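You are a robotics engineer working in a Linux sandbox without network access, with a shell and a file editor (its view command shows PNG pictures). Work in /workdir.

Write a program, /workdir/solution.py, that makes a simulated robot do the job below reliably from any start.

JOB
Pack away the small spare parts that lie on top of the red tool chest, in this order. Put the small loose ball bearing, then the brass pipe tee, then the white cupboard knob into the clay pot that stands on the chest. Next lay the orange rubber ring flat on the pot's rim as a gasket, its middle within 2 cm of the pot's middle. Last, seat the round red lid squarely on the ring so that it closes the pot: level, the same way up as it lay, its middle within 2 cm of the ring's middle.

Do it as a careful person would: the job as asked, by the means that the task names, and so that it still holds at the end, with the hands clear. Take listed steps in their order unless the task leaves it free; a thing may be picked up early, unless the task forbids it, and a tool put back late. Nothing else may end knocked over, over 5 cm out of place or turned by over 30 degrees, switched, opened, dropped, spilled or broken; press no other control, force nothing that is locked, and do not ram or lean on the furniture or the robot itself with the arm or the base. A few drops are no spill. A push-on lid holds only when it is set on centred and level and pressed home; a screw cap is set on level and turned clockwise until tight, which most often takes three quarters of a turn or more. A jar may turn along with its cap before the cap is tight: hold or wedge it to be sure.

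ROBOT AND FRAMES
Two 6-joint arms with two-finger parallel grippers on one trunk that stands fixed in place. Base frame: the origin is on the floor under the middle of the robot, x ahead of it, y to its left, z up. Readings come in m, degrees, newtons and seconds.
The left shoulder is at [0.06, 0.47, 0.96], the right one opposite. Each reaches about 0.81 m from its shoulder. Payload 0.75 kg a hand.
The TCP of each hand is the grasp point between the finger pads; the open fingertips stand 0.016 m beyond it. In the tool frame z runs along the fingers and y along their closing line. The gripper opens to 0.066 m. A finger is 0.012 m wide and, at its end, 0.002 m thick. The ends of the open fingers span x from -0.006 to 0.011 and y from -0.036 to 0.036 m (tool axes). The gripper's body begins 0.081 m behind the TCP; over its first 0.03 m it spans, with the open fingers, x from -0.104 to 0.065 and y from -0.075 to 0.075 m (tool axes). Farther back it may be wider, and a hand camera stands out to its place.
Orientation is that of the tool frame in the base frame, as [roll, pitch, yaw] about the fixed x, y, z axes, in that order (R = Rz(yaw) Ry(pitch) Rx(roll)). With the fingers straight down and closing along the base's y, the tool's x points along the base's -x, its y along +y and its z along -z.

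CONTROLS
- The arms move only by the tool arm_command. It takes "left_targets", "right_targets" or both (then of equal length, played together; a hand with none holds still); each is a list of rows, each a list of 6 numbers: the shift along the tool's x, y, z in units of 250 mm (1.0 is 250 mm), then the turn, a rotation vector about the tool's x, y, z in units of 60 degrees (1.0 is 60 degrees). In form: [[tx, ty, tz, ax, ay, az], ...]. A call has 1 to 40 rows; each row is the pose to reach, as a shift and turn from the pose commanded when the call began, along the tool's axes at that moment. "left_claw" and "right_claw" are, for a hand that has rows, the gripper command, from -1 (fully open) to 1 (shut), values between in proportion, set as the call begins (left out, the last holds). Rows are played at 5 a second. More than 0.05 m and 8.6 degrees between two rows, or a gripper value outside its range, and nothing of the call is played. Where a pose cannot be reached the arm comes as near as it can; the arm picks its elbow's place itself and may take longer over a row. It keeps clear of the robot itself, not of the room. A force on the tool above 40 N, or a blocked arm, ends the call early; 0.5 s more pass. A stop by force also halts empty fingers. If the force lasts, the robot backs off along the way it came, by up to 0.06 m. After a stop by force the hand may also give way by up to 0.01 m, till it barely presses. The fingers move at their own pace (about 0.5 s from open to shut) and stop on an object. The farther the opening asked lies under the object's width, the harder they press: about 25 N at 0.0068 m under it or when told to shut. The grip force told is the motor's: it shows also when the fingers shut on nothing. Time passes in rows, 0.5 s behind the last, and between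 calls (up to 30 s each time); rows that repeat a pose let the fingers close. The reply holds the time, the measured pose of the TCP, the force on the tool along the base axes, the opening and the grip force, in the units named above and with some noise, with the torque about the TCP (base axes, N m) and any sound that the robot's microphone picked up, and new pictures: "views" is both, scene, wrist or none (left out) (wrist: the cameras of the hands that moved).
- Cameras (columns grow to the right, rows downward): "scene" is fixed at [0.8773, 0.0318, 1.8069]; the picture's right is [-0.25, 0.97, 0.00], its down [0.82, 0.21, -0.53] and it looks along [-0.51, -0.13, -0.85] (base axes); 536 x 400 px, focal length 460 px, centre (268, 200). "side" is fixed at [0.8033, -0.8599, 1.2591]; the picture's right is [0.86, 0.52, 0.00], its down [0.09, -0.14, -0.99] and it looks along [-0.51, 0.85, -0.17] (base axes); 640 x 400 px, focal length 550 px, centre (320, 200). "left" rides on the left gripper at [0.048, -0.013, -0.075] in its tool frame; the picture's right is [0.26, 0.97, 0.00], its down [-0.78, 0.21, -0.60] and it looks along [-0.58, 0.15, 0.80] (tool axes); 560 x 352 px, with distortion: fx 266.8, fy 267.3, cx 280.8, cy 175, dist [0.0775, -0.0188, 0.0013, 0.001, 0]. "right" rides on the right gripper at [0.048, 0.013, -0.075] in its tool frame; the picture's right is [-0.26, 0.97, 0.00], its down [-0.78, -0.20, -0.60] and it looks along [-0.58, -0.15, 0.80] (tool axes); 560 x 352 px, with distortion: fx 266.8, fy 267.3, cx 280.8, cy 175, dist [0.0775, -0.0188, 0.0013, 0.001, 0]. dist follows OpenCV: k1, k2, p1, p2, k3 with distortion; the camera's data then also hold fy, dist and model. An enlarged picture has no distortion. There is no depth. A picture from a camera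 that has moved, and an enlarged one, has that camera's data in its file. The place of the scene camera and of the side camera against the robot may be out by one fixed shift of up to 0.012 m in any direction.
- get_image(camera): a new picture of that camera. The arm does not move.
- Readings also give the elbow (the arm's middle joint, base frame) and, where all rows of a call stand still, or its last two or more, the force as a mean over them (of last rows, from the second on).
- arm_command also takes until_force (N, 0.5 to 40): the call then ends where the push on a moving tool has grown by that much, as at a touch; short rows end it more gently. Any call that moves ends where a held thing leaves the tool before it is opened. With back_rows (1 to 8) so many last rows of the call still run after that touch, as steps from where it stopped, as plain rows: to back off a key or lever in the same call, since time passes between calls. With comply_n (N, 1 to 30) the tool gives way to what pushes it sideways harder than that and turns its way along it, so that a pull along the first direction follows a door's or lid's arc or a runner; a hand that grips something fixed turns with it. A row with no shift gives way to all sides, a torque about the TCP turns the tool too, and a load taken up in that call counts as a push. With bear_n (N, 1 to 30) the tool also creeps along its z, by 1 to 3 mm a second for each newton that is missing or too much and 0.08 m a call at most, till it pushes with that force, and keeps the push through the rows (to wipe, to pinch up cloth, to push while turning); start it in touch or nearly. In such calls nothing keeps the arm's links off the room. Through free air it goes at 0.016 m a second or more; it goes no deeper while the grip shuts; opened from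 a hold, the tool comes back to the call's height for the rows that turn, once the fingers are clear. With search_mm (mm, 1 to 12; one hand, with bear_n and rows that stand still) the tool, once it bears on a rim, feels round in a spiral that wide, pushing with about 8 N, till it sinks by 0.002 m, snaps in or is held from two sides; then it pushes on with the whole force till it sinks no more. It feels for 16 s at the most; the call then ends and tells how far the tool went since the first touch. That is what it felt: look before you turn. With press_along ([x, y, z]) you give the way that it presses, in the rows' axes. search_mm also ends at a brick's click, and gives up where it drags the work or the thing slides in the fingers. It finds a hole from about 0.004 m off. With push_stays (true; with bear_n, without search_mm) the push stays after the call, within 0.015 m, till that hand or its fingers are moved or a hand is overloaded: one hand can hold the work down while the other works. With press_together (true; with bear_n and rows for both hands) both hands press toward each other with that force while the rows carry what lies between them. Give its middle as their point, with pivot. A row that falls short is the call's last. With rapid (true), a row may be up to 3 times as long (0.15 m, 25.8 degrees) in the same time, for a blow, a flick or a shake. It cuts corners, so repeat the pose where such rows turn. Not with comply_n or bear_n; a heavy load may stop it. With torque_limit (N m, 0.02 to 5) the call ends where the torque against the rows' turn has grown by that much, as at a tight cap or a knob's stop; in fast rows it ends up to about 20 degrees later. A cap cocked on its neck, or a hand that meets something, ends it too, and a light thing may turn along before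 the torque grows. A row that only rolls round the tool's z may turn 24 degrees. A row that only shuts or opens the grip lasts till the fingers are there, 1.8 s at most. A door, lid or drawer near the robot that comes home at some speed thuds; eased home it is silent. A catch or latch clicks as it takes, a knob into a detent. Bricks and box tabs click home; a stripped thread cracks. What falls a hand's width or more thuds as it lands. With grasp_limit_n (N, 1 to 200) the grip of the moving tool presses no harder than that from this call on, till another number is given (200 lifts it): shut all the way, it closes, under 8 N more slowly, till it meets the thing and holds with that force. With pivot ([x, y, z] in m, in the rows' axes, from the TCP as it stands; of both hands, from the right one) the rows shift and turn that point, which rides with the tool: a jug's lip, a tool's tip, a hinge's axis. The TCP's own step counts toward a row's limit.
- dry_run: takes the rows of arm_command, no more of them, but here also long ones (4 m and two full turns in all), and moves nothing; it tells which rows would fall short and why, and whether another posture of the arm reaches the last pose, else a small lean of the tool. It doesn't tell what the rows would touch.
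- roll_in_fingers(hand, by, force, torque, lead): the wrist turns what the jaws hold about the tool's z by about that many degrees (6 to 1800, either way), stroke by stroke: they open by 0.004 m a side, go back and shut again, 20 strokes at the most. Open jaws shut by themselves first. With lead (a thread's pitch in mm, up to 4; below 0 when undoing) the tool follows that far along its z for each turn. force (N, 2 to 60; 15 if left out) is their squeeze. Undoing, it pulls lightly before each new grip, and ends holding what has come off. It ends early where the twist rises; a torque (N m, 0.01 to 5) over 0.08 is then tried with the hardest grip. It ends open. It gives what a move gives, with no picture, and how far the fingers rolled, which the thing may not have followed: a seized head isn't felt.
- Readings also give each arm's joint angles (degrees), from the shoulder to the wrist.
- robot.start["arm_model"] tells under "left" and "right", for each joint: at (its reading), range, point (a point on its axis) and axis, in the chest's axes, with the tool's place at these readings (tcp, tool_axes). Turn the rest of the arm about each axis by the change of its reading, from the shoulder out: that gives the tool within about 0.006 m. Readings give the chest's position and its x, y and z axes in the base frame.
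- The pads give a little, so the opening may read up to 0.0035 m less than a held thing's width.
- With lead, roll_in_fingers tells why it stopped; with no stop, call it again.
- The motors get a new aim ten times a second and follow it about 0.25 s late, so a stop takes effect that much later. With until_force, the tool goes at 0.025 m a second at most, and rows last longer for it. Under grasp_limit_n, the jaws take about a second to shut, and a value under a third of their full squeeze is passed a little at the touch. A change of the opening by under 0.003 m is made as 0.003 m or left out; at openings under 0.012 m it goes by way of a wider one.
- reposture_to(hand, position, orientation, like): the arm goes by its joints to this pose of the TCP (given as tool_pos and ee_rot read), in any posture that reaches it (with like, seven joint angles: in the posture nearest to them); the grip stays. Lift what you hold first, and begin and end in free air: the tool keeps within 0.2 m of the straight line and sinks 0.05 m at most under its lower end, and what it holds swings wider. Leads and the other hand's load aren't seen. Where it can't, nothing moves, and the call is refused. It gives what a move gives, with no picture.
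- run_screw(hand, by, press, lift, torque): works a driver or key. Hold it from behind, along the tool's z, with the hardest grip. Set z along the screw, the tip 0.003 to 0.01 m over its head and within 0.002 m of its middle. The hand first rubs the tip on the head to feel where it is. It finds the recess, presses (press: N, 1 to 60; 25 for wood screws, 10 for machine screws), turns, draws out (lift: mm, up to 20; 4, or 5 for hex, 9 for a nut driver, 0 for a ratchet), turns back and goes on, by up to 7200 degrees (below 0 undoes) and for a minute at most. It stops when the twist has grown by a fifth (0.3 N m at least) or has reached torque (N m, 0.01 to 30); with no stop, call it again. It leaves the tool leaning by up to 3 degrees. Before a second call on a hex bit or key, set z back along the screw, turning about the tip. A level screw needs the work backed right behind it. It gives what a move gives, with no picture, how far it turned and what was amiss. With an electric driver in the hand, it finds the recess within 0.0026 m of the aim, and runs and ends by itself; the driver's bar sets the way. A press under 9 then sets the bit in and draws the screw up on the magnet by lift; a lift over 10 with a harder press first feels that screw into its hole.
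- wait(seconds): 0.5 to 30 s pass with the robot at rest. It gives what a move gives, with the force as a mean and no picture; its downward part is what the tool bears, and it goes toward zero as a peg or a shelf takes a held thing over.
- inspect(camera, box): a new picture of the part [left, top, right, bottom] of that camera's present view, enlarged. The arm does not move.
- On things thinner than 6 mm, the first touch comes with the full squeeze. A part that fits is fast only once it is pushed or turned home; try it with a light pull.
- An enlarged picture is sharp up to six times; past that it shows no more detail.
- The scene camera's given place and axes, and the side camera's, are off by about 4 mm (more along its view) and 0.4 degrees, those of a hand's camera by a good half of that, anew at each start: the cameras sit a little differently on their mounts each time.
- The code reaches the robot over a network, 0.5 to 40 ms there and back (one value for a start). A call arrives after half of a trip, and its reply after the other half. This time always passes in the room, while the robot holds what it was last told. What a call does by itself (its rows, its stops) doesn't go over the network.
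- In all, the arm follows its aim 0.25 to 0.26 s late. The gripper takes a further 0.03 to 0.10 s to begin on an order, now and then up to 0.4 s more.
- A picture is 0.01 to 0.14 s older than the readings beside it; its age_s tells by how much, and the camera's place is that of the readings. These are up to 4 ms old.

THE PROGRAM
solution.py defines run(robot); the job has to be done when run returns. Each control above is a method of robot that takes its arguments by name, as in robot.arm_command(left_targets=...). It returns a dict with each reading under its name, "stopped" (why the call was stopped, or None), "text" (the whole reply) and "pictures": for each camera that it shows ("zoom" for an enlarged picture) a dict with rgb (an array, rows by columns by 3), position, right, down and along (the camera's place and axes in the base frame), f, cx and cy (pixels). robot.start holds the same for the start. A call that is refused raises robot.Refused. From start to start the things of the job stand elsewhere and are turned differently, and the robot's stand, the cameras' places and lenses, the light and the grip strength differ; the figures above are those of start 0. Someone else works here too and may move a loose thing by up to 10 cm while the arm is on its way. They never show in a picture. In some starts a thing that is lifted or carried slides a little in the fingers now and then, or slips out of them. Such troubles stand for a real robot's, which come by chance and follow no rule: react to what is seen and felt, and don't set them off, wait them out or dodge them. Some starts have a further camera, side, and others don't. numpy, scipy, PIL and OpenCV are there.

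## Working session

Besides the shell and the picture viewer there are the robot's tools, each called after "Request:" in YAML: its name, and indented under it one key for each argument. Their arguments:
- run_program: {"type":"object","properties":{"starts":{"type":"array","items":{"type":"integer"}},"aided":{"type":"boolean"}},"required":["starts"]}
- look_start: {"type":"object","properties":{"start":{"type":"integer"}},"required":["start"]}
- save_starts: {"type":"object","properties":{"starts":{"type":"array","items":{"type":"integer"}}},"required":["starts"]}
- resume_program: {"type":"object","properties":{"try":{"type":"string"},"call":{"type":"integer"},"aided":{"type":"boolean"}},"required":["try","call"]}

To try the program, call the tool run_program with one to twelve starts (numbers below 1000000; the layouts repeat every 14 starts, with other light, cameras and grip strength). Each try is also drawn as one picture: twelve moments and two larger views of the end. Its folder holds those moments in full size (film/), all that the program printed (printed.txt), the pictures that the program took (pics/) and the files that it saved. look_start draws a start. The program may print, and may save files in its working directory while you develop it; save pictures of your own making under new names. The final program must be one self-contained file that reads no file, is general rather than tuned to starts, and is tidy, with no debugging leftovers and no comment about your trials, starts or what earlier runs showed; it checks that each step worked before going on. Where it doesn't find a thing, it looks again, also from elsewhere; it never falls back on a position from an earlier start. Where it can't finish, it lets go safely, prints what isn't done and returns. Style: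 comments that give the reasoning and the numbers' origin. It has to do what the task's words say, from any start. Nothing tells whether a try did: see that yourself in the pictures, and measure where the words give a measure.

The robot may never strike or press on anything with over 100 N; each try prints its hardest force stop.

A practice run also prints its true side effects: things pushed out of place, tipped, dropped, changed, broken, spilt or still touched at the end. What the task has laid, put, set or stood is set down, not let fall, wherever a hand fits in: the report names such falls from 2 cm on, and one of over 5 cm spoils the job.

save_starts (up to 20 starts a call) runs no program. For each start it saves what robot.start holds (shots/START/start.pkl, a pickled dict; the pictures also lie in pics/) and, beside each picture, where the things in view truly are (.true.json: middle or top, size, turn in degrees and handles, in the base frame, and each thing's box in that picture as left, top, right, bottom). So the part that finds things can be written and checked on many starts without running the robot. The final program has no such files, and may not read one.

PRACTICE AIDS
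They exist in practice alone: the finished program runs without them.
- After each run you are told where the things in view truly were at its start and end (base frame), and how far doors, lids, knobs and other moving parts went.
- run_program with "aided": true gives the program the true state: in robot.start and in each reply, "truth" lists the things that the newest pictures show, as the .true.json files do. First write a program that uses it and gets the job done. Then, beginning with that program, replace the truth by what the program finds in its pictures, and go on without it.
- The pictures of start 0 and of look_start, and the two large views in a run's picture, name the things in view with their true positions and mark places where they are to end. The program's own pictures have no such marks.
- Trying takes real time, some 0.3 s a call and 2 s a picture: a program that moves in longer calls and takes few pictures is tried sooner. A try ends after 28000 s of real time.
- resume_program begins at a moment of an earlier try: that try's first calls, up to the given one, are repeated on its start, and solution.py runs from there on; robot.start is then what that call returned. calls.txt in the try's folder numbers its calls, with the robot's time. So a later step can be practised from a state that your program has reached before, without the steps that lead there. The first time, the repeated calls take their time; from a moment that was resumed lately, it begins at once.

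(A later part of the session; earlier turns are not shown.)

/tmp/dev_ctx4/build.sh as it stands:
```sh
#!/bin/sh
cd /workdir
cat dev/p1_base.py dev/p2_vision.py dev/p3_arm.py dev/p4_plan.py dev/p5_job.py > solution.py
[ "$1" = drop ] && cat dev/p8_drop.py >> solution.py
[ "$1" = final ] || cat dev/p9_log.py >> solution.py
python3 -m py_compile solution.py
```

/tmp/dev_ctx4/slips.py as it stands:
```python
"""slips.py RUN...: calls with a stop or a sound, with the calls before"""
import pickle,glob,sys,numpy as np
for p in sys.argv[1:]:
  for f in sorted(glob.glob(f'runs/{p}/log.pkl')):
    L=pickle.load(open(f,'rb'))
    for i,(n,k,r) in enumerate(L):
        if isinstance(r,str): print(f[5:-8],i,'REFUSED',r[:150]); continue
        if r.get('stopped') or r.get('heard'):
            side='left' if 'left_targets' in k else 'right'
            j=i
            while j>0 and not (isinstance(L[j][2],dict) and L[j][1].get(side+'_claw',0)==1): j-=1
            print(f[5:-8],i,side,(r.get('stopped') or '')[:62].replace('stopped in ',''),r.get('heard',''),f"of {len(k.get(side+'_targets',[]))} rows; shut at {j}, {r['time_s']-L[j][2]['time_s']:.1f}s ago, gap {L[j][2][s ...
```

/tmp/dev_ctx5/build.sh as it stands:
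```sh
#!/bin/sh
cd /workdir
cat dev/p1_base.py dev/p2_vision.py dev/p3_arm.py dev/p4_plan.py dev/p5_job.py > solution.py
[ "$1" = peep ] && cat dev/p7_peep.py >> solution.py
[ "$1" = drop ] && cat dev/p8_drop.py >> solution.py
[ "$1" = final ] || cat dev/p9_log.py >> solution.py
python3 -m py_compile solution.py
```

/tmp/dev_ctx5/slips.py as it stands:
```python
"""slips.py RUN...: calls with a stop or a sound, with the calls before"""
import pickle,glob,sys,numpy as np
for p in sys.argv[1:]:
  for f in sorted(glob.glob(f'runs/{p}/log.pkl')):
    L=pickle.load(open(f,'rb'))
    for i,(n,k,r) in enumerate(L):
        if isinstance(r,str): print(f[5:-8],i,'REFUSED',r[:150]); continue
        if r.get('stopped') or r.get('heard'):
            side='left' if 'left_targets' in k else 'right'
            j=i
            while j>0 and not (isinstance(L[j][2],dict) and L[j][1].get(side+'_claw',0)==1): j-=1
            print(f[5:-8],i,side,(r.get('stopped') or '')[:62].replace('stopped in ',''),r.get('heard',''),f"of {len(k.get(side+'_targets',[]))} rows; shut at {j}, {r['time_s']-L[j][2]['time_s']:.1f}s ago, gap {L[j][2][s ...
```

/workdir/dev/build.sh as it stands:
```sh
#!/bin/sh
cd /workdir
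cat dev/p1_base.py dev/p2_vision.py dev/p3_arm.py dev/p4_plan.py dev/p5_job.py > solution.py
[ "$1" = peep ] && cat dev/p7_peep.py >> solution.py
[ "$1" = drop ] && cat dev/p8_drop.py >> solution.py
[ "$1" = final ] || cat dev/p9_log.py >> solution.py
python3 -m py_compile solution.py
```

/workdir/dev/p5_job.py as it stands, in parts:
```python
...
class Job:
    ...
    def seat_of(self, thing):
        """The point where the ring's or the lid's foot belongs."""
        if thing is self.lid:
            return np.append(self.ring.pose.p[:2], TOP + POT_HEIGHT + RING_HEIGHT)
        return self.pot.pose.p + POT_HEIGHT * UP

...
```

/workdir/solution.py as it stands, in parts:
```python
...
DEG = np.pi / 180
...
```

Request:
run_program:
  starts: [72,73,79,80,81,82]
  aided: true

```text
start 72: the program ran to its end; ended at 736 s after 148 calls; force stops 0; side effects: none; picture: runs/018_start72/film.png
truly, at the start (base frame, m): ball bearing middle [0.441, -0.097, 0.903], turned -115.0 degrees; clay pot middle [0.499, 0.043, 0.934], turned -176.0 degrees; pipe tee middle [0.491, -0.124, 0.907], turned -87.0 degrees; cupboard knob middle [0.459, -0.04, 0.91], turned 139.0 degrees; rubber jar ring middle [0.414, 0.162, 0.899], turned -1.0 degrees; spare jar lid middle [0.468, 0.271, 0.903], turned 7.0 degrees; bearing block middle [0.45, -0.22, 0.935], turned -98.0 degrees; tool chest spanners drawer middle [0.453, 0.02, 0.817], slid to 0.0 (shut 0.0, open 0.304)
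truly, at the end (base frame, m): ball bearing middle [0.493, 0.05, 0.909], turned 106.0 degrees; clay pot middle [0.499, 0.043, 0.934], turned -176.0 degrees; pipe tee middle [0.506, 0.043, 0.923], turned 121.0 degrees; cupboard knob middle [0.439, 0.141, 0.913], turned 131.0 degrees; rubber jar ring middle [0.414, 0.162, 0.899], turned -1.0 degrees; spare jar lid middle [0.468, 0.271, 0.903], turned 7.0 degrees
truly, parts that move: tool chest spanners drawer slides from 0 (shut) to 304 (open) mm: 0 at the start, 0 to 0 on the way, 0 at the end; tool chest sockets drawer slides from 0 (shut) to 304 (open) mm: 0 at the start, 0 to 0 on the way, 0 at the end
ball bearing: test drop at 61 52
pipe tee: it lies otherwise than the grip was planned for
pipe tee: test drop at 61 -8
cupboard knob: test drop at 56 67
cupboard knob: no arm could get at it
cupboard knob: no arm could get at it
cupboard knob: no arm could get at it
cupboard knob: no arm could get at it
cupboard knob: no arm could get at it
cupboard knob: no arm could get at it
cupboard knob: no arm could get at it
cupboard knob: no arm could get at it
cupboard knob: no arm could get at it
cupboard knob: no arm could get at it
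cupboard knob: no arm could get at it
Stopping: the cupboard knob could not be put in its place.
Not in place: cupboard knob
calls 149 real 1714 cpu 873

start 73: the program ran to its end; ended at 467 s after 202 calls; force stops 3, the hardest at 40 N; side effects: none; picture: runs/018_start73/film.png
truly, at the start (base frame, m): ball bearing middle [0.358, -0.133, 0.903], turned 122.0 degrees; clay pot middle [0.495, 0.047, 0.934], turned 49.0 degrees; pipe tee middle [0.475, -0.044, 0.907], turned 140.0 degrees; cupboard knob middle [0.374, 0.018, 0.91], turned -157.0 degrees; rubber jar ring middle [0.534, 0.238, 0.899], turned 6.0 degrees; spare jar lid middle [0.328, 0.256, 0.903], turned 172.0 degrees; bearing block middle [0.463, -0.22, 0.935], turned -98.0 degrees; tool chest spanners drawer middle [0.453, 0.02, 0.817], slid to 0.0 (shut 0.0, open 0.304)
truly, at the end (base frame, m): ball bearing middle [0.46, 0.051, 0.909], turned 133.0 degrees; clay pot middle [0.455, 0.049, 0.934], turned 53.0 degrees; pipe tee middle [0.454, 0.05, 0.923], turned -166.0 degrees; cupboard knob middle [0.456, 0.059, 0.944], turned 160.0 degrees; rubber jar ring middle [0.534, 0.238, 0.899], turned 6.0 degrees; spare jar lid middle [0.328, 0.256, 0.903], turned 172.0 degrees
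truly, parts that move: tool chest spanners drawer slides from 0 (shut) to 304 (open) mm: 0 at the start, 0 to 0 on the way, 0 at the end; tool chest sockets drawer slides from 0 (shut) to 304 (open) mm: 0 at the start, 0 to 0 on the way, 0 at the end; tool chest drivers drawer slides from 0 (shut) to 304 (open) mm: 0 at the start, 0 to 0 on the way, 0 at the end; tool chest pliers drawer slides from 0 (shut) to 304 (open) mm: 0 at the start, 0 to 0 on the way, 0 at the end
ball bearing: test drop at 64 -66
pipe tee: test drop at 55 38
pipe tee: it lies otherwise than the grip was planned for
pipe tee: no arm could get at it
cupboard knob: test drop at 55 -18
The three parts are in the pot, and ring and lid close it.
calls 203 real 649 cpu 36

start 79: the program ran to its end; ended at 329 s after 135 calls; force stops 4, the hardest at 40 N; side effects: none; picture: runs/018_start79/film.png
truly, at the start (base frame, m): ball bearing middle [0.332, -0.051, 0.903], turned 111.0 degrees; clay pot middle [0.462, 0.027, 0.934], turned 163.0 degrees; pipe tee middle [0.498, -0.098, 0.907], turned 153.0 degrees; cupboard knob middle [0.317, 0.012, 0.91], turned 158.0 degrees; rubber jar ring middle [0.48, 0.244, 0.899], turned 158.0 degrees; spare jar lid middle [0.316, 0.197, 0.903], turned -83.0 degrees; bearing block middle [0.39, -0.166, 0.935], turned -98.0 degrees; tool chest spanners drawer middle [0.453, 0.02, 0.817], slid to 0.0 (shut 0.0, open 0.304)
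truly, at the end (base frame, m): ball bearing middle [0.435, 0.044, 0.909], turned 162.0 degrees; clay pot middle [0.43, 0.038, 0.934], turned 174.0 degrees; pipe tee middle [0.43, 0.03, 0.923], turned -148.0 degrees; cupboard knob middle [0.429, 0.024, 0.943], turned -105.0 degrees; rubber jar ring middle [0.48, 0.244, 0.899], turned 158.0 degrees; spare jar lid middle [0.316, 0.197, 0.903], turned -83.0 degrees
truly, parts that move: tool chest spanners drawer slides from 0 (shut) to 304 (open) mm: 0 at the start, 0 to 0 on the way, 0 at the end; tool chest sockets drawer slides from 0 (shut) to 304 (open) mm: 0 at the start, 0 to 0 on the way, 0 at the end; tool chest drivers drawer slides from 0 (shut) to 304 (open) mm: 0 at the start, 0 to 0 on the way, 0 at the end; tool chest pliers drawer slides from 0 (shut) to 304 (open) mm: 0 at the start, 0 to 0 on the way, 0 at the end; tool chest clamps drawer slides from 0 (shut) to 304 (open) mm: 0 at the start, 0 to 0 on the way, 0 at the end
ball bearing: test drop at 57 -13
ball bearing: no arm could get at it
pipe tee: test drop at 60 17
pipe tee: the right arm was stopped in row 8 (right hand): the force on the tool passed its limit at 40 N (the readings are from after the stop); the commanded pose is now the measured one
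cupboard knob: test drop at 60 66
The three parts are in the pot, and ring and lid close it.
calls 136 real 446 cpu 31

start 80: the program ran to its end; ended at 364 s after 118 calls; force stops 0; side effects: none; picture: runs/018_start80/film.png
truly, at the start (base frame, m): ball bearing middle [0.321, -0.086, 0.903], turned 103.0 degrees; clay pot middle [0.503, -0.008, 0.934], turned 4.0 degrees; pipe tee middle [0.485, -0.115, 0.907], turned 51.0 degrees; cupboard knob middle [0.372, -0.014, 0.91], turned 31.0 degrees; rubber jar ring middle [0.663, 0.222, 0.899], turned -147.0 degrees; spare jar lid middle [0.519, 0.258, 0.903], turned 44.0 degrees; bearing block middle [0.472, -0.22, 0.935], turned -98.0 degrees; tool chest spanners drawer middle [0.453, 0.02, 0.817], slid to 0.0 (shut 0.0, open 0.304)
truly, at the end (base frame, m): ball bearing middle [0.479, 0.011, 0.909], turned 91.0 degrees; clay pot middle [0.482, 0.003, 0.934], turned 0.0 degrees; pipe tee middle [0.552, -0.014, 0.907], turned -130.0 degrees; cupboard knob middle [0.372, -0.014, 0.91], turned 31.0 degrees; rubber jar ring middle [0.663, 0.222, 0.899], turned -147.0 degrees; spare jar lid middle [0.519, 0.258, 0.903], turned 44.0 degrees
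truly, parts that move: tool chest spanners drawer slides from 0 (shut) to 304 (open) mm: 0 at the start, 0 to 0 on the way, 0 at the end; tool chest sockets drawer slides from 0 (shut) to 304 (open) mm: 0 at the start, 0 to 0 on the way, 0 at the end; tool chest drivers drawer slides from 0 (shut) to 304 (open) mm: 0 at the start, 0 to 0 on the way, 0 at the end; tool chest pliers drawer slides from 0 (shut) to 304 (open) mm: 0 at the start, 0 to 0 on the way, 0 at the end; tool chest clamps drawer slides from 0 (shut) to 304 (open) mm: 0 at the start, 0 to 0 on the way, 0 at the end
ball bearing: test drop at 60 -23
ball bearing: no arm could get at it
pipe tee: test drop at 59 -62
pipe tee: no arm could get at it
pipe tee: no arm could get at it
pipe tee: no arm could get at it
pipe tee: no arm could get at it
pipe tee: no arm could get at it
pipe tee: no arm could get at it
pipe tee: no arm could get at it
pipe tee: no arm could get at it
pipe tee: no arm could get at it
pipe tee: no arm could get at it
pipe tee: no arm could get at it
Stopping: the pipe tee could not be put in its place.
Not in place: pipe tee, cupboard knob
calls 119 real 535 cpu 89

start 81: the program ran to its end; ended at 288 s after 116 calls; force stops 0; side effects: none; picture: runs/018_start81/film.png
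truly, at the start (base frame, m): ball bearing middle [0.334, 0.008, 0.903], turned -5.0 degrees; clay pot middle [0.433, 0.047, 0.934], turned -92.0 degrees; pipe tee middle [0.464, -0.069, 0.907], turned 37.0 degrees; cupboard knob middle [0.37, -0.059, 0.91], turned 93.0 degrees; rubber jar ring middle [0.601, 0.089, 0.899], turned 76.0 degrees; spare jar lid middle [0.387, 0.255, 0.903], turned 14.0 degrees; bearing block middle [0.448, -0.22, 0.935], turned -98.0 degrees; tool chest spanners drawer middle [0.453, 0.02, 0.817], slid to 0.0 (shut 0.0, open 0.304)
truly, at the end (base frame, m): ball bearing middle [0.438, 0.053, 0.909], turned 12.0 degrees; clay pot middle [0.433, 0.046, 0.934], turned -92.0 degrees; pipe tee middle [0.434, 0.047, 0.923], turned -67.0 degrees; cupboard knob middle [0.432, 0.043, 0.945], turned -8.0 degrees; rubber jar ring middle [0.601, 0.089, 0.899], turned 76.0 degrees; spare jar lid middle [0.387, 0.255, 0.903], turned 14.0 degrees
truly, parts that move: tool chest spanners drawer slides from 0 (shut) to 304 (open) mm: 0 at the start, 0 to 0 on the way, 0 at the end; tool chest sockets drawer slides from 0 (shut) to 304 (open) mm: 0 at the start, 0 to 0 on the way, 0 at the end
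ball bearing: test drop at 63 -27
pipe tee: test drop at 61 -2
cupboard knob: test drop at 58 22
The three parts are in the pot, and ring and lid close it.
calls 117 real 372 cpu 18

start 82: the program ran to its end; ended at 279 s after 148 calls; force stops 0; side effects: none; picture: runs/018_start82/film.png
truly, at the start (base frame, m): ball bearing middle [0.311, 0.011, 0.903], turned -130.0 degrees; clay pot middle [0.394, 0.135, 0.934], turned 98.0 degrees; pipe tee middle [0.488, 0.027, 0.907], turned -124.0 degrees; cupboard knob middle [0.381, 0.025, 0.91], turned -160.0 degrees; rubber jar ring middle [0.636, 0.211, 0.899], turned -73.0 degrees; spare jar lid middle [0.5, 0.191, 0.903], turned 10.0 degrees; tool chest spanners drawer middle [0.453, 0.12, 0.817], slid to 0.0 (shut 0.0, open 0.304)
truly, at the end (base frame, m): ball bearing middle [0.396, 0.136, 0.909], turned -88.0 degrees; clay pot middle [0.393, 0.14, 0.934], turned 98.0 degrees; pipe tee middle [0.391, 0.135, 0.923], turned 131.0 degrees; cupboard knob middle [0.393, 0.139, 0.944], turned -137.0 degrees; rubber jar ring middle [0.636, 0.211, 0.899], turned -73.0 degrees; spare jar lid middle [0.5, 0.191, 0.903], turned 10.0 degrees
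truly, parts that move: tool chest spanners drawer slides from 0 (shut) to 304 (open) mm: 0 at the start, 0 to 0 on the way, 0 at the end; tool chest sockets drawer slides from 0 (shut) to 304 (open) mm: 0 at the start, 0 to 0 on the way, 0 at the end; tool chest drivers drawer slides from 0 (shut) to 304 (open) mm: 0 at the start, 0 to 0 on the way, 0 at the end; tool chest pliers drawer slides from 0 (shut) to 304 (open) mm: 0 at the start, 0 to 0 on the way, 0 at the end; tool chest clamps drawer slides from 0 (shut) to 304 (open) mm: 0 at the start, 0 to 0 on the way, 0 at the end
ball bearing: test drop at 58 -74
pipe tee: test drop at 64 -65
cupboard knob: test drop at 60 -49
cupboard knob: it is not seen where it was
cupboard knob: it is not seen where it was
The three parts are in the pot, and ring and lid close it.
calls 149 real 400 cpu 38
```

```bash
cd /workdir; python3 dev/slips.py '018*' | grep force | cut -c1-170; python3 dev/replay.py 018_start79 2>&1 | grep -B3 -A3 "stopped in" | grep -v "miss (" | cut -c1-150 | head -40
```

```text
018_start73 55 right row 4 (right hand): the force on the tool passed it  of 15 rows; shut at 52, 4.5s ago, gap 0.0269 F 27.4; z 0.069
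018_start73 56 right row 6 (right hand): the force on the tool passed it  of 26 rows; shut at 52, 6.1s ago, gap 0.0269 F 27.4; z 0.078
018_start73 191 right row 4 (right hand): the force on the tool passed it  of 4 rows; shut at 187, 7.6s ago, gap 0.0305 F 27.8; z 0.083
018_start79 48 right row 5 (right hand): the force on the tool passed it  of 6 rows; shut at 43, 9.0s ago, gap 0.0269 F 24.7; z 0.067
018_start79 70 right row 9 (right hand): the force on the tool passed it  of 36 rows; shut at 65, 9.1s ago, gap 0.0328 F 25.2; z 0.116
018_start79 71 right row 4 (right hand): the force on the tool passed it  of 40 rows; shut at 65, 10.3s ago, gap 0.0328 F 25.2; z 0.113
018_start79 72 right row 8 (right hand): the force on the tool passed it  of 40 rows; shut at 65, 12.4s ago, gap 0.0328 F 25.2; z 0.113
  46 view right brg+0.98 pot+1.00 lid?0.70 ring?0.15 brg@(2.7 6.5 94.6)t7 true(3.0 7.0 100.0)t172
47 right 5 rows tip (433.4 46.0 93.3) tilt 25 gap 26.9 F [5.0, 7.5, 7.7] pot(7.7 8.7) 
  47 view right brg+1.00 pot+1.00 lid?0.62 ring?0.33 brg@(6.4 7.7 88.7)t7 true(6.0 8.0 94.0)t173
48 right 6 rows tip (431.3 46.3 64.5) tilt 24 gap 26.9 F [-13.7, -17.7, -9.4] pot(5.6 8.9) stopped in row 5 (right hand): the force on the tool passed
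49 right 4 rows tip (434.8 48.0 80.5) tilt 25 gap 26.9 F [17.7, 25.3, 6.0] pot(9.1 10.6) 
  49 view right brg+1.00 pot+0.90 lid?0.50 ring?0.38 brg@(7.8 9.7 75.8)t7 true(7.0 10.0 81.0)t173
50 right 7 rows tip (432.7 47.6 52.4) tilt 25 gap 26.9 F [21.5, 29.4, 5.1] pot(7.0 10.1) 
--
68 right 10 rows tip (485.9 53.9 112.7) tilt 36 gap 32.8 F [-19.9, -24.3, -7.6] pot(60.2 16.6) 
69 right 4 rows tip (486.4 54.6 114.7) tilt 37 gap 46.0 F [-20.7, -25.4, -8.8] pot(60.6 17.4) 
pipe tee: test drop at 60 17
70 right 36 rows tip (466.4 50.1 115.1) tilt 33 gap 65.9 F [-3.4, -3.7, -0.6] pot(40.7 12.8) stopped in row 9 (right hand): the force on the tool pass
71 right 40 rows tip (466.1 51.3 111.8) tilt 34 gap 65.9 F [-2.8, -2.5, -0.3] pot(40.4 14.0) stopped in row 4 (right hand): the force on the tool pass
72 right 40 rows tip (462.9 50.6 112.1) tilt 33 gap 65.9 F [9.6, 13.2, 6.7] pot(37.2 13.3) stopped in row 8 (right hand): the force on the tool passed
pipe tee: the right arm was stopped in row 8 (right hand): the force on the tool passed its limit at 40 N (the readings are from after the stop); the 
73 right 28 rows tip (386.3 20.3 118.4) tilt 23 gap 65.9 F [15.5, 22.0, 5.9] pot(-39.4 -17.0) 
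  73 view right pot+0.94 knob+1.00 blk+0.78 
  74 view scene blk+0.96 pot+1.00 ring+1.00 lid+0.92 
```

```bash
cd /workdir; sed -n '/def posts(self/,/def choose_slide/p' dev/p5_job.py
```

```text
    def posts(self, thing, at_pot=False):
        """What a hand that handles this thing has to keep clear of."""
        spared = [thing, self.pot, *self.packed] if at_pot else [thing]
        return posts_of(other for other in self.world.placed() if other not in spared)

    def free_spots(self, thing, arms):
        """Spots on the mat with room for a thing, those first that these arms reach best."""
        posts = self.posts(thing)
        size = MM * max(np.hypot(x, y) + radius for x, y, radius, _ in thing.kind.posts)
        costs = []
        # The spots keep 45 mm from the mat's edges.
        for spot in self.world.mat(grid(np.arange(-0.16, 0.1, 0.025),
                                        np.arange(-0.275, 0.28, 0.025), 0)):
            room = clearance(spot[None] - UP, posts) - size
            if room > 0.015:
                leans = sum(lean_to_reach(arm, spot) for arm in arms)
                costs.append((leans / (10 * DEG) + 8 * ramp(room, 0.065, 0.015), spot))
        return [spot for cost, spot in sorted(costs, key=lambda entry: entry[0]) if cost < np.inf]

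    def choose_grip(self, thing):
        """A grip with which an arm can finish the step or else pass the thing on, or None."""
        leans = {arm: self.lean_at_pot(arm) for arm in self.arms}
        nearest = min(self.arms, key=leans.get)
        pose, posts = thing.pose, self.posts(thing, thing.on_pot)

        def plan(arms, goal, skew):
            costs = {}

            def onward(grip, tilt):
                tool, held = pose * grip.local, grip.local.inverse() * thing.kind.settled
                # The ring is so thin that over the pot's rim the fingers would take both.
                out = norm((tool(TIP) - self.pot.pose.p)[:2])
                if thing is self.ring and thing.on_pot and -0.005 < POT_RIM - out < 0.012:
                    return np.inf
                key = (grip.arm, *held.R[:, 2].round(2), held.p[1] > 0)
                if goal is None:
                    # Taken with the lean that the pot asks for, a part stays level all the way;
                    # one that slips out aslant lands on edge and rolls off.
                    costs[key] = (leans[grip.arm] + 1.5 * abs(tilt - leans[grip.arm])) / (6 * DEG)
                elif key not in costs:
                    # 15 mm of reach are kept for how the thing comes to sit in the fingers.
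                    costs[key] = plan_level(grip.arm, held, goal, 0.015)[0]
                # A grip that has failed here gives way to another.
                return costs[key] + 3 * sum(alike(tool, old, 0.02, 25 * DEG) for old in self.tried)

            return plan_grip(arms, thing.kind, pose, posts, onward, skew)

        def plans():
            able = [arm for arm in self.arms if arm is nearest or leans[arm] < MOST_LEAN]
            top = thing in (self.ring, self.lid)
            # As a last resort a small part is taken askew.
            for skew in np.array([0] if top else [0, 20, 40]) * DEG:
                yield plan(able, self.seat_of(thing) if top else None, skew)
                for spot in self.free_spots(thing, self.arms)[:30:6]:
                    yield plan(self.arms, spot, skew)

        return next(filter(None, plans()), None)

    def choose_slide(self, thing):
```

```bash
cd /workdir; python3 - <<'E'
import sys; sys.path.insert(0,'dev'); from sub import sub
sub('p5_job.py',
'''    def posts(self, thing, at_pot=False):
        """What a hand that handles this thing has to keep clear of."""
        spared = [thing, self.pot, *self.packed] if at_pot else [thing]
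''','''    def posts(self, thing, at_pot=False, spared=()):
        """What a hand that handles this thing has to keep clear of."""
        spared = [thing, *spared, *([self.pot, *self.packed] if at_pot else [])]
''',
'''        pose, posts = thing.pose, self.posts(thing, thing.on_pot)

        def plan(arms, goal, skew):
            costs = {}
''','''        pose, tops = thing.pose, (self.ring, self.lid)

        def plan(arms, goal, skew):
            costs, posts = {}, self.posts(thing, thing.on_pot, tops if skew else ())
''',
'''            top = thing in (self.ring, self.lid)
            # As a last resort a small part is taken askew.
            for skew in np.array([0] if top else [0, 20, 40]) * DEG:
                yield plan(able, self.seat_of(thing) if top else None, skew)
''','''            # As a last resort a small part is taken askew, even off the ring or out of the lid.
            for skew in np.array([0] if thing in tops else [0, 20, 40]) * DEG:
                yield plan(able, self.seat_of(thing) if thing in tops else None, skew)
''')
E
dev/build.sh; awk 'length>100' solution.py | head -3 | cut -c1-80; grep -c "" solution.py; cp -r dev /tmp/dev_ctx6
```

```text
_NAMES = {'clay pot':POT,'bearing block':BLOCK,'rubber jar ring':RING,'spare jar
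        c = dict(r); c['pictures'] = {n: dict(p, rgb=cv2.imencode('.png', p['rgb
        _pk.dump(_LOG, open('log.pkl', 'wb')); print('calls', len(_LOG), 'real',
2016
```

Request:
run_program:
  starts: [107,112,113,114,115,116,117,118,119,120,121,122]
  aided: true

```text
start 107: the program ran to its end; ended at 267 s after 122 calls; force stops 0; side effects: none; picture: runs/019_start107/film.png
truly, at the start (base frame, m): ball bearing middle [0.332, -0.051, 0.903], turned 111.0 degrees; clay pot middle [0.462, 0.027, 0.934], turned 163.0 degrees; pipe tee middle [0.498, -0.098, 0.907], turned 153.0 degrees; cupboard knob middle [0.317, 0.012, 0.91], turned 158.0 degrees; rubber jar ring middle [0.48, 0.244, 0.899], turned 158.0 degrees; spare jar lid middle [0.316, 0.197, 0.903], turned -83.0 degrees; bearing block middle [0.39, -0.166, 0.935], turned -98.0 degrees; tool chest spanners drawer middle [0.453, 0.02, 0.817], slid to 0.0 (shut 0.0, open 0.304)
truly, at the end (base frame, m): ball bearing middle [0.466, 0.02, 0.909], turned 131.0 degrees; clay pot middle [0.462, 0.028, 0.934], turned 163.0 degrees; pipe tee middle [0.463, 0.025, 0.923], turned 162.0 degrees; cupboard knob middle [0.47, 0.02, 0.944], turned 179.0 degrees; rubber jar ring middle [0.463, 0.027, 0.971], turned 140.0 degrees; spare jar lid middle [0.462, 0.026, 0.978], turned -99.0 degrees
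truly, parts that move: tool chest spanners drawer slides from 0 (shut) to 304 (open) mm: 0 at the start, 0 to 0 on the way, 0 at the end; tool chest sockets drawer slides from 0 (shut) to 304 (open) mm: 0 at the start, 0 to 0 on the way, 0 at the end; tool chest drivers drawer slides from 0 (shut) to 304 (open) mm: 0 at the start, 0 to 0 on the way, 0 at the end; tool chest pliers drawer slides from 0 (shut) to 304 (open) mm: 0 at the start, 0 to 0 on the way, 0 at the end; tool chest clamps drawer slides from 0 (shut) to 304 (open) mm: 0 at the start, 0 to 0 on the way, 0 at the end
rubber ring: it has slipped out of the fingers
rubber ring: it has slipped out of the fingers
The three parts are in the pot, and ring and lid close it.
calls 123 real 434 cpu 43

start 112: the program ran to its end; ended at 233 s after 120 calls; force stops 3, the hardest at 40 N; side effects: none; picture: runs/019_start112/film.png
truly, at the start (base frame, m): ball bearing middle [0.389, -0.045, 0.903], turned 64.0 degrees; clay pot middle [0.487, 0.092, 0.934], turned -60.0 degrees; pipe tee middle [0.454, -0.007, 0.907], turned -172.0 degrees; cupboard knob middle [0.314, 0.015, 0.91], turned 145.0 degrees; rubber jar ring middle [0.588, 0.208, 0.899], turned 11.0 degrees; spare jar lid middle [0.331, 0.094, 0.903], turned 25.0 degrees; bearing block middle [0.417, -0.17, 0.935], turned -98.0 degrees; tool chest spanners drawer middle [0.453, 0.07, 0.817], slid to 0.0 (shut 0.0, open 0.304); tool chest sockets drawer middle [0.45, 0.07, 0.747], slid to 0.0 (shut 0.0, open 0.304)
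truly, at the end (base frame, m): ball bearing middle [0.496, 0.088, 0.909], turned 77.0 degrees; clay pot middle [0.487, 0.092, 0.934], turned -60.0 degrees; pipe tee middle [0.477, 0.093, 0.922], turned 133.0 degrees; cupboard knob middle [0.501, 0.081, 0.942], turned 175.0 degrees; rubber jar ring middle [0.487, 0.093, 0.971], turned -22.0 degrees; spare jar lid middle [0.487, 0.093, 0.978], turned 54.0 degrees
truly, parts that move: tool chest spanners drawer slides from 0 (shut) to 304 (open) mm: 0 at the start, 0 to 0 on the way, 0 at the end; tool chest sockets drawer slides from 0 (shut) to 304 (open) mm: 0 at the start, 0 to 0 on the way, 0 at the end; tool chest drivers drawer slides from 0 (shut) to 304 (open) mm: 0 at the start, 0 to 0 on the way, 0 at the end; tool chest pliers drawer slides from 0 (shut) to 304 (open) mm: 0 at the start, 0 to 0 on the way, 0 at the end; tool chest clamps drawer slides from 0 (shut) to 304 (open) mm: 0 at the start, 0 to 0 on the way, 0 at the end
The three parts are in the pot, and ring and lid close it.
calls 121 real 386 cpu 21

start 113: the program ran to its end; ended at 270 s after 139 calls; force stops 0; side effects: none; picture: runs/019_start113/film.png
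truly, at the start (base frame, m): ball bearing middle [0.365, -0.046, 0.903], turned 14.0 degrees; clay pot middle [0.535, 0.045, 0.934], turned -26.0 degrees; pipe tee middle [0.541, -0.047, 0.907], turned -142.0 degrees; cupboard knob middle [0.369, 0.006, 0.91], turned -5.0 degrees; rubber jar ring middle [0.628, 0.202, 0.899], turned -37.0 degrees; spare jar lid middle [0.383, 0.162, 0.903], turned -146.0 degrees; bearing block middle [0.538, -0.22, 0.935], turned -98.0 degrees; tool chest spanners drawer middle [0.503, 0.02, 0.817], slid to 0.0 (shut 0.0, open 0.304)
truly, at the end (base frame, m): ball bearing middle [0.539, 0.038, 0.909], turned 50.0 degrees; clay pot middle [0.534, 0.045, 0.934], turned -26.0 degrees; pipe tee middle [0.535, 0.046, 0.923], turned -132.0 degrees; cupboard knob middle [0.543, 0.038, 0.944], turned 6.0 degrees; rubber jar ring middle [0.532, 0.045, 0.971], turned -55.0 degrees; spare jar lid middle [0.533, 0.045, 0.978], turned -130.0 degrees
truly, parts that move: tool chest spanners drawer slides from 0 (shut) to 304 (open) mm: 0 at the start, 0 to 0 on the way, 0 at the end; tool chest sockets drawer slides from 0 (shut) to 304 (open) mm: 0 at the start, 0 to 0 on the way, 0 at the end; tool chest drivers drawer slides from 0 (shut) to 304 (open) mm: 0 at the start, 0 to 0 on the way, 0 at the end; tool chest pliers drawer slides from 0 (shut) to 304 (open) mm: 0 at the start, 0 to 0 on the way, 0 at the end; tool chest clamps drawer slides from 0 (shut) to 304 (open) mm: 0 at the start, 0 to 0 on the way, 0 at the end
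The three parts are in the pot, and ring and lid close it.
calls 140 real 447 cpu 20

start 114: the program ran to its end; ended at 296 s after 140 calls; force stops 0; side effects: none; picture: runs/019_start114/film.png
truly, at the start (base frame, m): ball bearing middle [0.441, -0.097, 0.903], turned -115.0 degrees; clay pot middle [0.499, 0.043, 0.934], turned -176.0 degrees; pipe tee middle [0.491, -0.124, 0.907], turned -87.0 degrees; cupboard knob middle [0.459, -0.04, 0.91], turned 139.0 degrees; rubber jar ring middle [0.414, 0.162, 0.899], turned -1.0 degrees; spare jar lid middle [0.468, 0.271, 0.903], turned 7.0 degrees; bearing block middle [0.45, -0.22, 0.935], turned -98.0 degrees; tool chest spanners drawer middle [0.453, 0.02, 0.817], slid to 0.0 (shut 0.0, open 0.304)
truly, at the end (base frame, m): ball bearing middle [0.498, 0.034, 0.909], turned -58.0 degrees; clay pot middle [0.499, 0.043, 0.934], turned -176.0 degrees; pipe tee middle [0.503, 0.044, 0.923], turned -120.0 degrees; cupboard knob middle [0.506, 0.033, 0.944], turned 94.0 degrees; rubber jar ring middle [0.499, 0.045, 0.971], turned -3.0 degrees; spare jar lid middle [0.499, 0.044, 0.978], turned 4.0 degrees
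truly, parts that move: tool chest spanners drawer slides from 0 (shut) to 304 (open) mm: 0 at the start, 0 to 0 on the way, 0 at the end; tool chest sockets drawer slides from 0 (shut) to 304 (open) mm: 0 at the start, 0 to 0 on the way, 0 at the end
The three parts are in the pot, and ring and lid close it.
calls 141 real 478 cpu 21

start 115: the program ran to its end; ended at 293 s after 149 calls; force stops 0; side effects: none; picture: runs/019_start115/film.png
truly, at the start (base frame, m): ball bearing middle [0.358, -0.133, 0.903], turned 122.0 degrees; clay pot middle [0.495, 0.047, 0.934], turned 49.0 degrees; pipe tee middle [0.475, -0.044, 0.907], turned 140.0 degrees; cupboard knob middle [0.374, 0.018, 0.91], turned -157.0 degrees; rubber jar ring middle [0.534, 0.238, 0.899], turned 6.0 degrees; spare jar lid middle [0.328, 0.256, 0.903], turned 172.0 degrees; bearing block middle [0.463, -0.22, 0.935], turned -98.0 degrees; tool chest spanners drawer middle [0.453, 0.02, 0.817], slid to 0.0 (shut 0.0, open 0.304)
truly, at the end (base frame, m): ball bearing middle [0.5, 0.04, 0.909], turned 137.0 degrees; clay pot middle [0.494, 0.046, 0.934], turned 49.0 degrees; pipe tee middle [0.502, 0.042, 0.923], turned -131.0 degrees; cupboard knob middle [0.502, 0.04, 0.944], turned -148.0 degrees; rubber jar ring middle [0.495, 0.046, 0.971], turned -13.0 degrees; spare jar lid middle [0.495, 0.046, 0.978], turned 165.0 degrees
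truly, parts that move: tool chest spanners drawer slides from 0 (shut) to 304 (open) mm: 0 at the start, 0 to 0 on the way, 0 at the end; tool chest sockets drawer slides from 0 (shut) to 304 (open) mm: 0 at the start, 0 to 0 on the way, 0 at the end
pipe tee: it lies otherwise than the grip was planned for
The three parts are in the pot, and ring and lid close it.
calls 150 real 491 cpu 33

start 116: the program ran to its end; ended at 220 s after 118 calls; force stops 2, the hardest at 40 N; side effects: none; picture: runs/019_start116/film.png
truly, at the start (base frame, m): ball bearing middle [0.319, -0.038, 0.903], turned 69.0 degrees; clay pot middle [0.504, 0.082, 0.934], turned 92.0 degrees; pipe tee middle [0.472, -0.01, 0.907], turned 96.0 degrees; cupboard knob middle [0.383, -0.033, 0.91], turned 54.0 degrees; rubber jar ring middle [0.639, 0.214, 0.899], turned 55.0 degrees; spare jar lid middle [0.464, 0.366, 0.903], turned 167.0 degrees; tool chest spanners drawer middle [0.453, 0.12, 0.817], slid to 0.0 (shut 0.0, open 0.304); bearing block middle [0.484, -0.12, 0.935], turned -98.0 degrees; tool chest sockets drawer middle [0.45, 0.12, 0.747], slid to 0.0 (shut 0.0, open 0.304)
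truly, at the end (base frame, m): ball bearing middle [0.507, 0.08, 0.909], turned 94.0 degrees; clay pot middle [0.503, 0.082, 0.934], turned 91.0 degrees; pipe tee middle [0.505, 0.081, 0.923], turned 30.0 degrees; cupboard knob middle [0.511, 0.074, 0.944], turned 70.0 degrees; rubber jar ring middle [0.504, 0.081, 0.971], turned 22.0 degrees; spare jar lid middle [0.504, 0.08, 0.978], turned 139.0 degrees
truly, parts that move: tool chest spanners drawer slides from 0 (shut) to 304 (open) mm: 0 at the start, 0 to 0 on the way, 0 at the end; tool chest sockets drawer slides from 0 (shut) to 304 (open) mm: 0 at the start, 0 to 0 on the way, 0 at the end; tool chest drivers drawer slides from 0 (shut) to 304 (open) mm: 0 at the start, 0 to 0 on the way, 0 at the end; tool chest pliers drawer slides from 0 (shut) to 304 (open) mm: 0 at the start, 0 to 0 on the way, 0 at the end; tool chest clamps drawer slides from 0 (shut) to 304 (open) mm: 0 at the start, 0 to 0 on the way, 0 at the end
The three parts are in the pot, and ring and lid close it.
calls 119 real 368 cpu 16

start 117: the program ran to its end; ended at 246 s after 139 calls; force stops 0; side effects: none; picture: runs/019_start117/film.png
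truly, at the start (base frame, m): ball bearing middle [0.334, -0.124, 0.903], turned 2.0 degrees; clay pot middle [0.483, 0.048, 0.934], turned 61.0 degrees; pipe tee middle [0.446, -0.069, 0.907], turned -36.0 degrees; cupboard knob middle [0.384, 0.046, 0.91], turned -116.0 degrees; rubber jar ring middle [0.502, 0.192, 0.899], turned -123.0 degrees; spare jar lid middle [0.383, 0.193, 0.903], turned 50.0 degrees; bearing block middle [0.355, -0.22, 0.935], turned -98.0 degrees; tool chest spanners drawer middle [0.453, 0.02, 0.817], slid to 0.0 (shut 0.0, open 0.304)
truly, at the end (base frame, m): ball bearing middle [0.487, 0.045, 0.909], turned 23.0 degrees; clay pot middle [0.483, 0.048, 0.934], turned 60.0 degrees; pipe tee middle [0.483, 0.05, 0.923], turned -45.0 degrees; cupboard knob middle [0.492, 0.042, 0.944], turned -122.0 degrees; rubber jar ring middle [0.484, 0.047, 0.971], turned -133.0 degrees; spare jar lid middle [0.485, 0.047, 0.978], turned 43.0 degrees
truly, parts that move: tool chest spanners drawer slides from 0 (shut) to 304 (open) mm: 0 at the start, 0 to 0 on the way, 0 at the end; tool chest sockets drawer slides from 0 (shut) to 304 (open) mm: 0 at the start, 0 to 0 on the way, 0 at the end; tool chest drivers drawer slides from 0 (shut) to 304 (open) mm: 0 at the start, 0 to 0 on the way, 0 at the end
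pipe tee: it lies otherwise than the grip was planned for
rubber ring: it has slipped out of the fingers
The three parts are in the pot, and ring and lid close it.
calls 140 real 411 cpu 23

start 118: the program ran to its end; ended at 264 s after 138 calls; force stops 0; side effects: none; picture: runs/019_start118/film.png
truly, at the start (base frame, m): ball bearing middle [0.323, -0.148, 0.903], turned 8.0 degrees; clay pot middle [0.486, -0.06, 0.934], turned 90.0 degrees; pipe tee middle [0.477, -0.145, 0.907], turned -46.0 degrees; cupboard knob middle [0.416, -0.186, 0.91], turned 115.0 degrees; rubber jar ring middle [0.529, 0.202, 0.899], turned -110.0 degrees; spare jar lid middle [0.413, 0.164, 0.903], turned 53.0 degrees; bearing block middle [0.466, -0.32, 0.935], turned -98.0 degrees; tool chest spanners drawer middle [0.453, -0.08, 0.817], slid to 0.0 (shut 0.0, open 0.304)
truly, at the end (base frame, m): ball bearing middle [0.49, -0.055, 0.909], turned -4.0 degrees; clay pot middle [0.486, -0.06, 0.934], turned 91.0 degrees; pipe tee middle [0.483, -0.052, 0.923], turned -8.0 degrees; cupboard knob middle [0.492, -0.053, 0.944], turned 120.0 degrees; rubber jar ring middle [0.486, -0.06, 0.971], turned -133.0 degrees; spare jar lid middle [0.486, -0.059, 0.978], turned 42.0 degrees; bearing block middle [0.466, -0.32, 0.935], turned -98.0 degrees
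truly, parts that move: tool chest spanners drawer slides from 0 (shut) to 304 (open) mm: 0 at the start, 0 to 0 on the way, 0 at the end; tool chest sockets drawer slides from 0 (shut) to 304 (open) mm: 0 at the start, 0 to 0 on the way, 0 at the end; tool chest drivers drawer slides from 0 (shut) to 304 (open) mm: 0 at the start, 0 to 0 on the way, 0 at the end; tool chest pliers drawer slides from 0 (shut) to 304 (open) mm: 0 at the start, 0 to 0 on the way, 0 at the end; tool chest clamps drawer slides from 0 (shut) to 304 (open) mm: 0 at the start, 0 to 0 on the way, 0 at the end
The three parts are in the pot, and ring and lid close it.
calls 139 real 446 cpu 20

start 119: the program ran to its end; ended at 272 s after 134 calls; force stops 0; side effects: none; picture: runs/019_start119/film.png
truly, at the start (base frame, m): ball bearing middle [0.474, -0.167, 0.903], turned -81.0 degrees; clay pot middle [0.521, -0.052, 0.934], turned -122.0 degrees; pipe tee middle [0.551, -0.169, 0.907], turned 6.0 degrees; cupboard knob middle [0.436, -0.07, 0.91], turned -106.0 degrees; rubber jar ring middle [0.664, 0.21, 0.899], turned -131.0 degrees; spare jar lid middle [0.415, 0.169, 0.903], turned 97.0 degrees; bearing block middle [0.54, -0.27, 0.935], turned -98.0 degrees; tool chest spanners drawer middle [0.503, -0.03, 0.817], slid to 0.0 (shut 0.0, open 0.304)
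truly, at the end (base frame, m): ball bearing middle [0.516, -0.058, 0.909], turned -29.0 degrees; clay pot middle [0.521, -0.053, 0.934], turned -121.0 degrees; pipe tee middle [0.524, -0.053, 0.923], turned 35.0 degrees; cupboard knob middle [0.529, -0.045, 0.944], turned -76.0 degrees; rubber jar ring middle [0.521, -0.053, 0.971], turned -174.0 degrees; spare jar lid middle [0.52, -0.052, 0.978], turned 85.0 degrees
truly, parts that move: tool chest spanners drawer slides from 0 (shut) to 304 (open) mm: 0 at the start, 0 to 0 on the way, 0 at the end; tool chest sockets drawer slides from 0 (shut) to 304 (open) mm: 0 at the start, 0 to 0 on the way, 0 at the end
cupboard knob: it lies otherwise than the grip was planned for
The three parts are in the pot, and ring and lid close it.
calls 135 real 434 cpu 20

start 120: the program ran to its end; ended at 249 s after 123 calls; force stops 5, the hardest at 40 N; side effects: none; picture: runs/019_start120/film.png
truly, at the start (base frame, m): ball bearing middle [0.313, -0.078, 0.903], turned -159.0 degrees; clay pot middle [0.494, -0.033, 0.934], turned 2.0 degrees; pipe tee middle [0.368, -0.026, 0.907], turned -160.0 degrees; cupboard knob middle [0.331, 0.074, 0.91], turned -94.0 degrees; rubber jar ring middle [0.511, 0.176, 0.899], turned 64.0 degrees; spare jar lid middle [0.393, 0.219, 0.903], turned 140.0 degrees; bearing block middle [0.39, -0.212, 0.935], turned -98.0 degrees; tool chest spanners drawer middle [0.453, 0.07, 0.817], slid to 0.0 (shut 0.0, open 0.304); tool chest sockets drawer middle [0.45, 0.07, 0.747], slid to 0.0 (shut 0.0, open 0.304)
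truly, at the end (base frame, m): ball bearing middle [0.496, -0.03, 0.909], turned 179.0 degrees; clay pot middle [0.495, -0.033, 0.934], turned 2.0 degrees; pipe tee middle [0.5, -0.033, 0.923], turned -141.0 degrees; cupboard knob middle [0.5, -0.023, 0.944], turned -106.0 degrees; rubber jar ring middle [0.494, -0.033, 0.971], turned 51.0 degrees; spare jar lid middle [0.494, -0.033, 0.978], turned 123.0 degrees
truly, parts that move: tool chest spanners drawer slides from 0 (shut) to 304 (open) mm: 0 at the start, 0 to 0 on the way, 0 at the end; tool chest sockets drawer slides from 0 (shut) to 304 (open) mm: 0 at the start, 0 to 0 on the way, 0 at the end; tool chest drivers drawer slides from 0 (shut) to 304 (open) mm: 0 at the start, 0 to 0 on the way, 0 at the end; tool chest pliers drawer slides from 0 (shut) to 304 (open) mm: 0 at the start, 0 to 0 on the way, 0 at the end; tool chest clamps drawer slides from 0 (shut) to 304 (open) mm: 0 at the start, 0 to 0 on the way, 0 at the end
The three parts are in the pot, and ring and lid close it.
calls 124 real 403 cpu 19

start 121: the program ran to its end; ended at 238 s after 117 calls; force stops 0; side effects: none; picture: runs/019_start121/film.png
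truly, at the start (base frame, m): ball bearing middle [0.332, -0.051, 0.903], turned 111.0 degrees; clay pot middle [0.462, 0.027, 0.934], turned 163.0 degrees; pipe tee middle [0.498, -0.098, 0.907], turned 153.0 degrees; cupboard knob middle [0.317, 0.012, 0.91], turned 158.0 degrees; rubber jar ring middle [0.48, 0.244, 0.899], turned 158.0 degrees; spare jar lid middle [0.316, 0.197, 0.903], turned -83.0 degrees; bearing block middle [0.39, -0.166, 0.935], turned -98.0 degrees; tool chest spanners drawer middle [0.453, 0.02, 0.817], slid to 0.0 (shut 0.0, open 0.304)
truly, at the end (base frame, m): ball bearing middle [0.471, 0.022, 0.909], turned 122.0 degrees; clay pot middle [0.463, 0.028, 0.934], turned 163.0 degrees; pipe tee middle [0.464, 0.025, 0.923], turned 125.0 degrees; cupboard knob middle [0.468, 0.024, 0.944], turned 172.0 degrees; rubber jar ring middle [0.464, 0.027, 0.971], turned 125.0 degrees; spare jar lid middle [0.464, 0.028, 0.978], turned -109.0 degrees
truly, parts that move: tool chest spanners drawer slides from 0 (shut) to 304 (open) mm: 0 at the start, 0 to 0 on the way, 0 at the end; tool chest sockets drawer slides from 0 (shut) to 304 (open) mm: 0 at the start, 0 to 0 on the way, 0 at the end; tool chest drivers drawer slides from 0 (shut) to 304 (open) mm: 0 at the start, 0 to 0 on the way, 0 at the end; tool chest pliers drawer slides from 0 (shut) to 304 (open) mm: 0 at the start, 0 to 0 on the way, 0 at the end; tool chest clamps drawer slides from 0 (shut) to 304 (open) mm: 0 at the start, 0 to 0 on the way, 0 at the end
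The three parts are in the pot, and ring and lid close it.
calls 118 real 382 cpu 20

start 122: the program ran to its end; ended at 237 s after 119 calls; force stops 3, the hardest at 40 N; side effects: none; picture: runs/019_start122/film.png
truly, at the start (base frame, m): ball bearing middle [0.321, -0.086, 0.903], turned 103.0 degrees; clay pot middle [0.503, -0.008, 0.934], turned 4.0 degrees; pipe tee middle [0.485, -0.115, 0.907], turned 51.0 degrees; cupboard knob middle [0.372, -0.014, 0.91], turned 31.0 degrees; rubber jar ring middle [0.663, 0.222, 0.899], turned -147.0 degrees; spare jar lid middle [0.519, 0.258, 0.903], turned 44.0 degrees; bearing block middle [0.472, -0.22, 0.935], turned -98.0 degrees; tool chest spanners drawer middle [0.453, 0.02, 0.817], slid to 0.0 (shut 0.0, open 0.304)
truly, at the end (base frame, m): ball bearing middle [0.508, -0.014, 0.909], turned 116.0 degrees; clay pot middle [0.502, -0.008, 0.934], turned 4.0 degrees; pipe tee middle [0.496, -0.006, 0.923], turned 50.0 degrees; cupboard knob middle [0.508, 0.002, 0.944], turned 5.0 degrees; rubber jar ring middle [0.503, -0.008, 0.971], turned -165.0 degrees; spare jar lid middle [0.503, -0.008, 0.978], turned 23.0 degrees
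truly, parts that move: tool chest spanners drawer slides from 0 (shut) to 304 (open) mm: 0 at the start, 0 to 0 on the way, 0 at the end; tool chest sockets drawer slides from 0 (shut) to 304 (open) mm: 0 at the start, 0 to 0 on the way, 0 at the end; tool chest drivers drawer slides from 0 (shut) to 304 (open) mm: 0 at the start, 0 to 0 on the way, 0 at the end
The three parts are in the pot, and ring and lid close it.
calls 120 real 372 cpu 19
```

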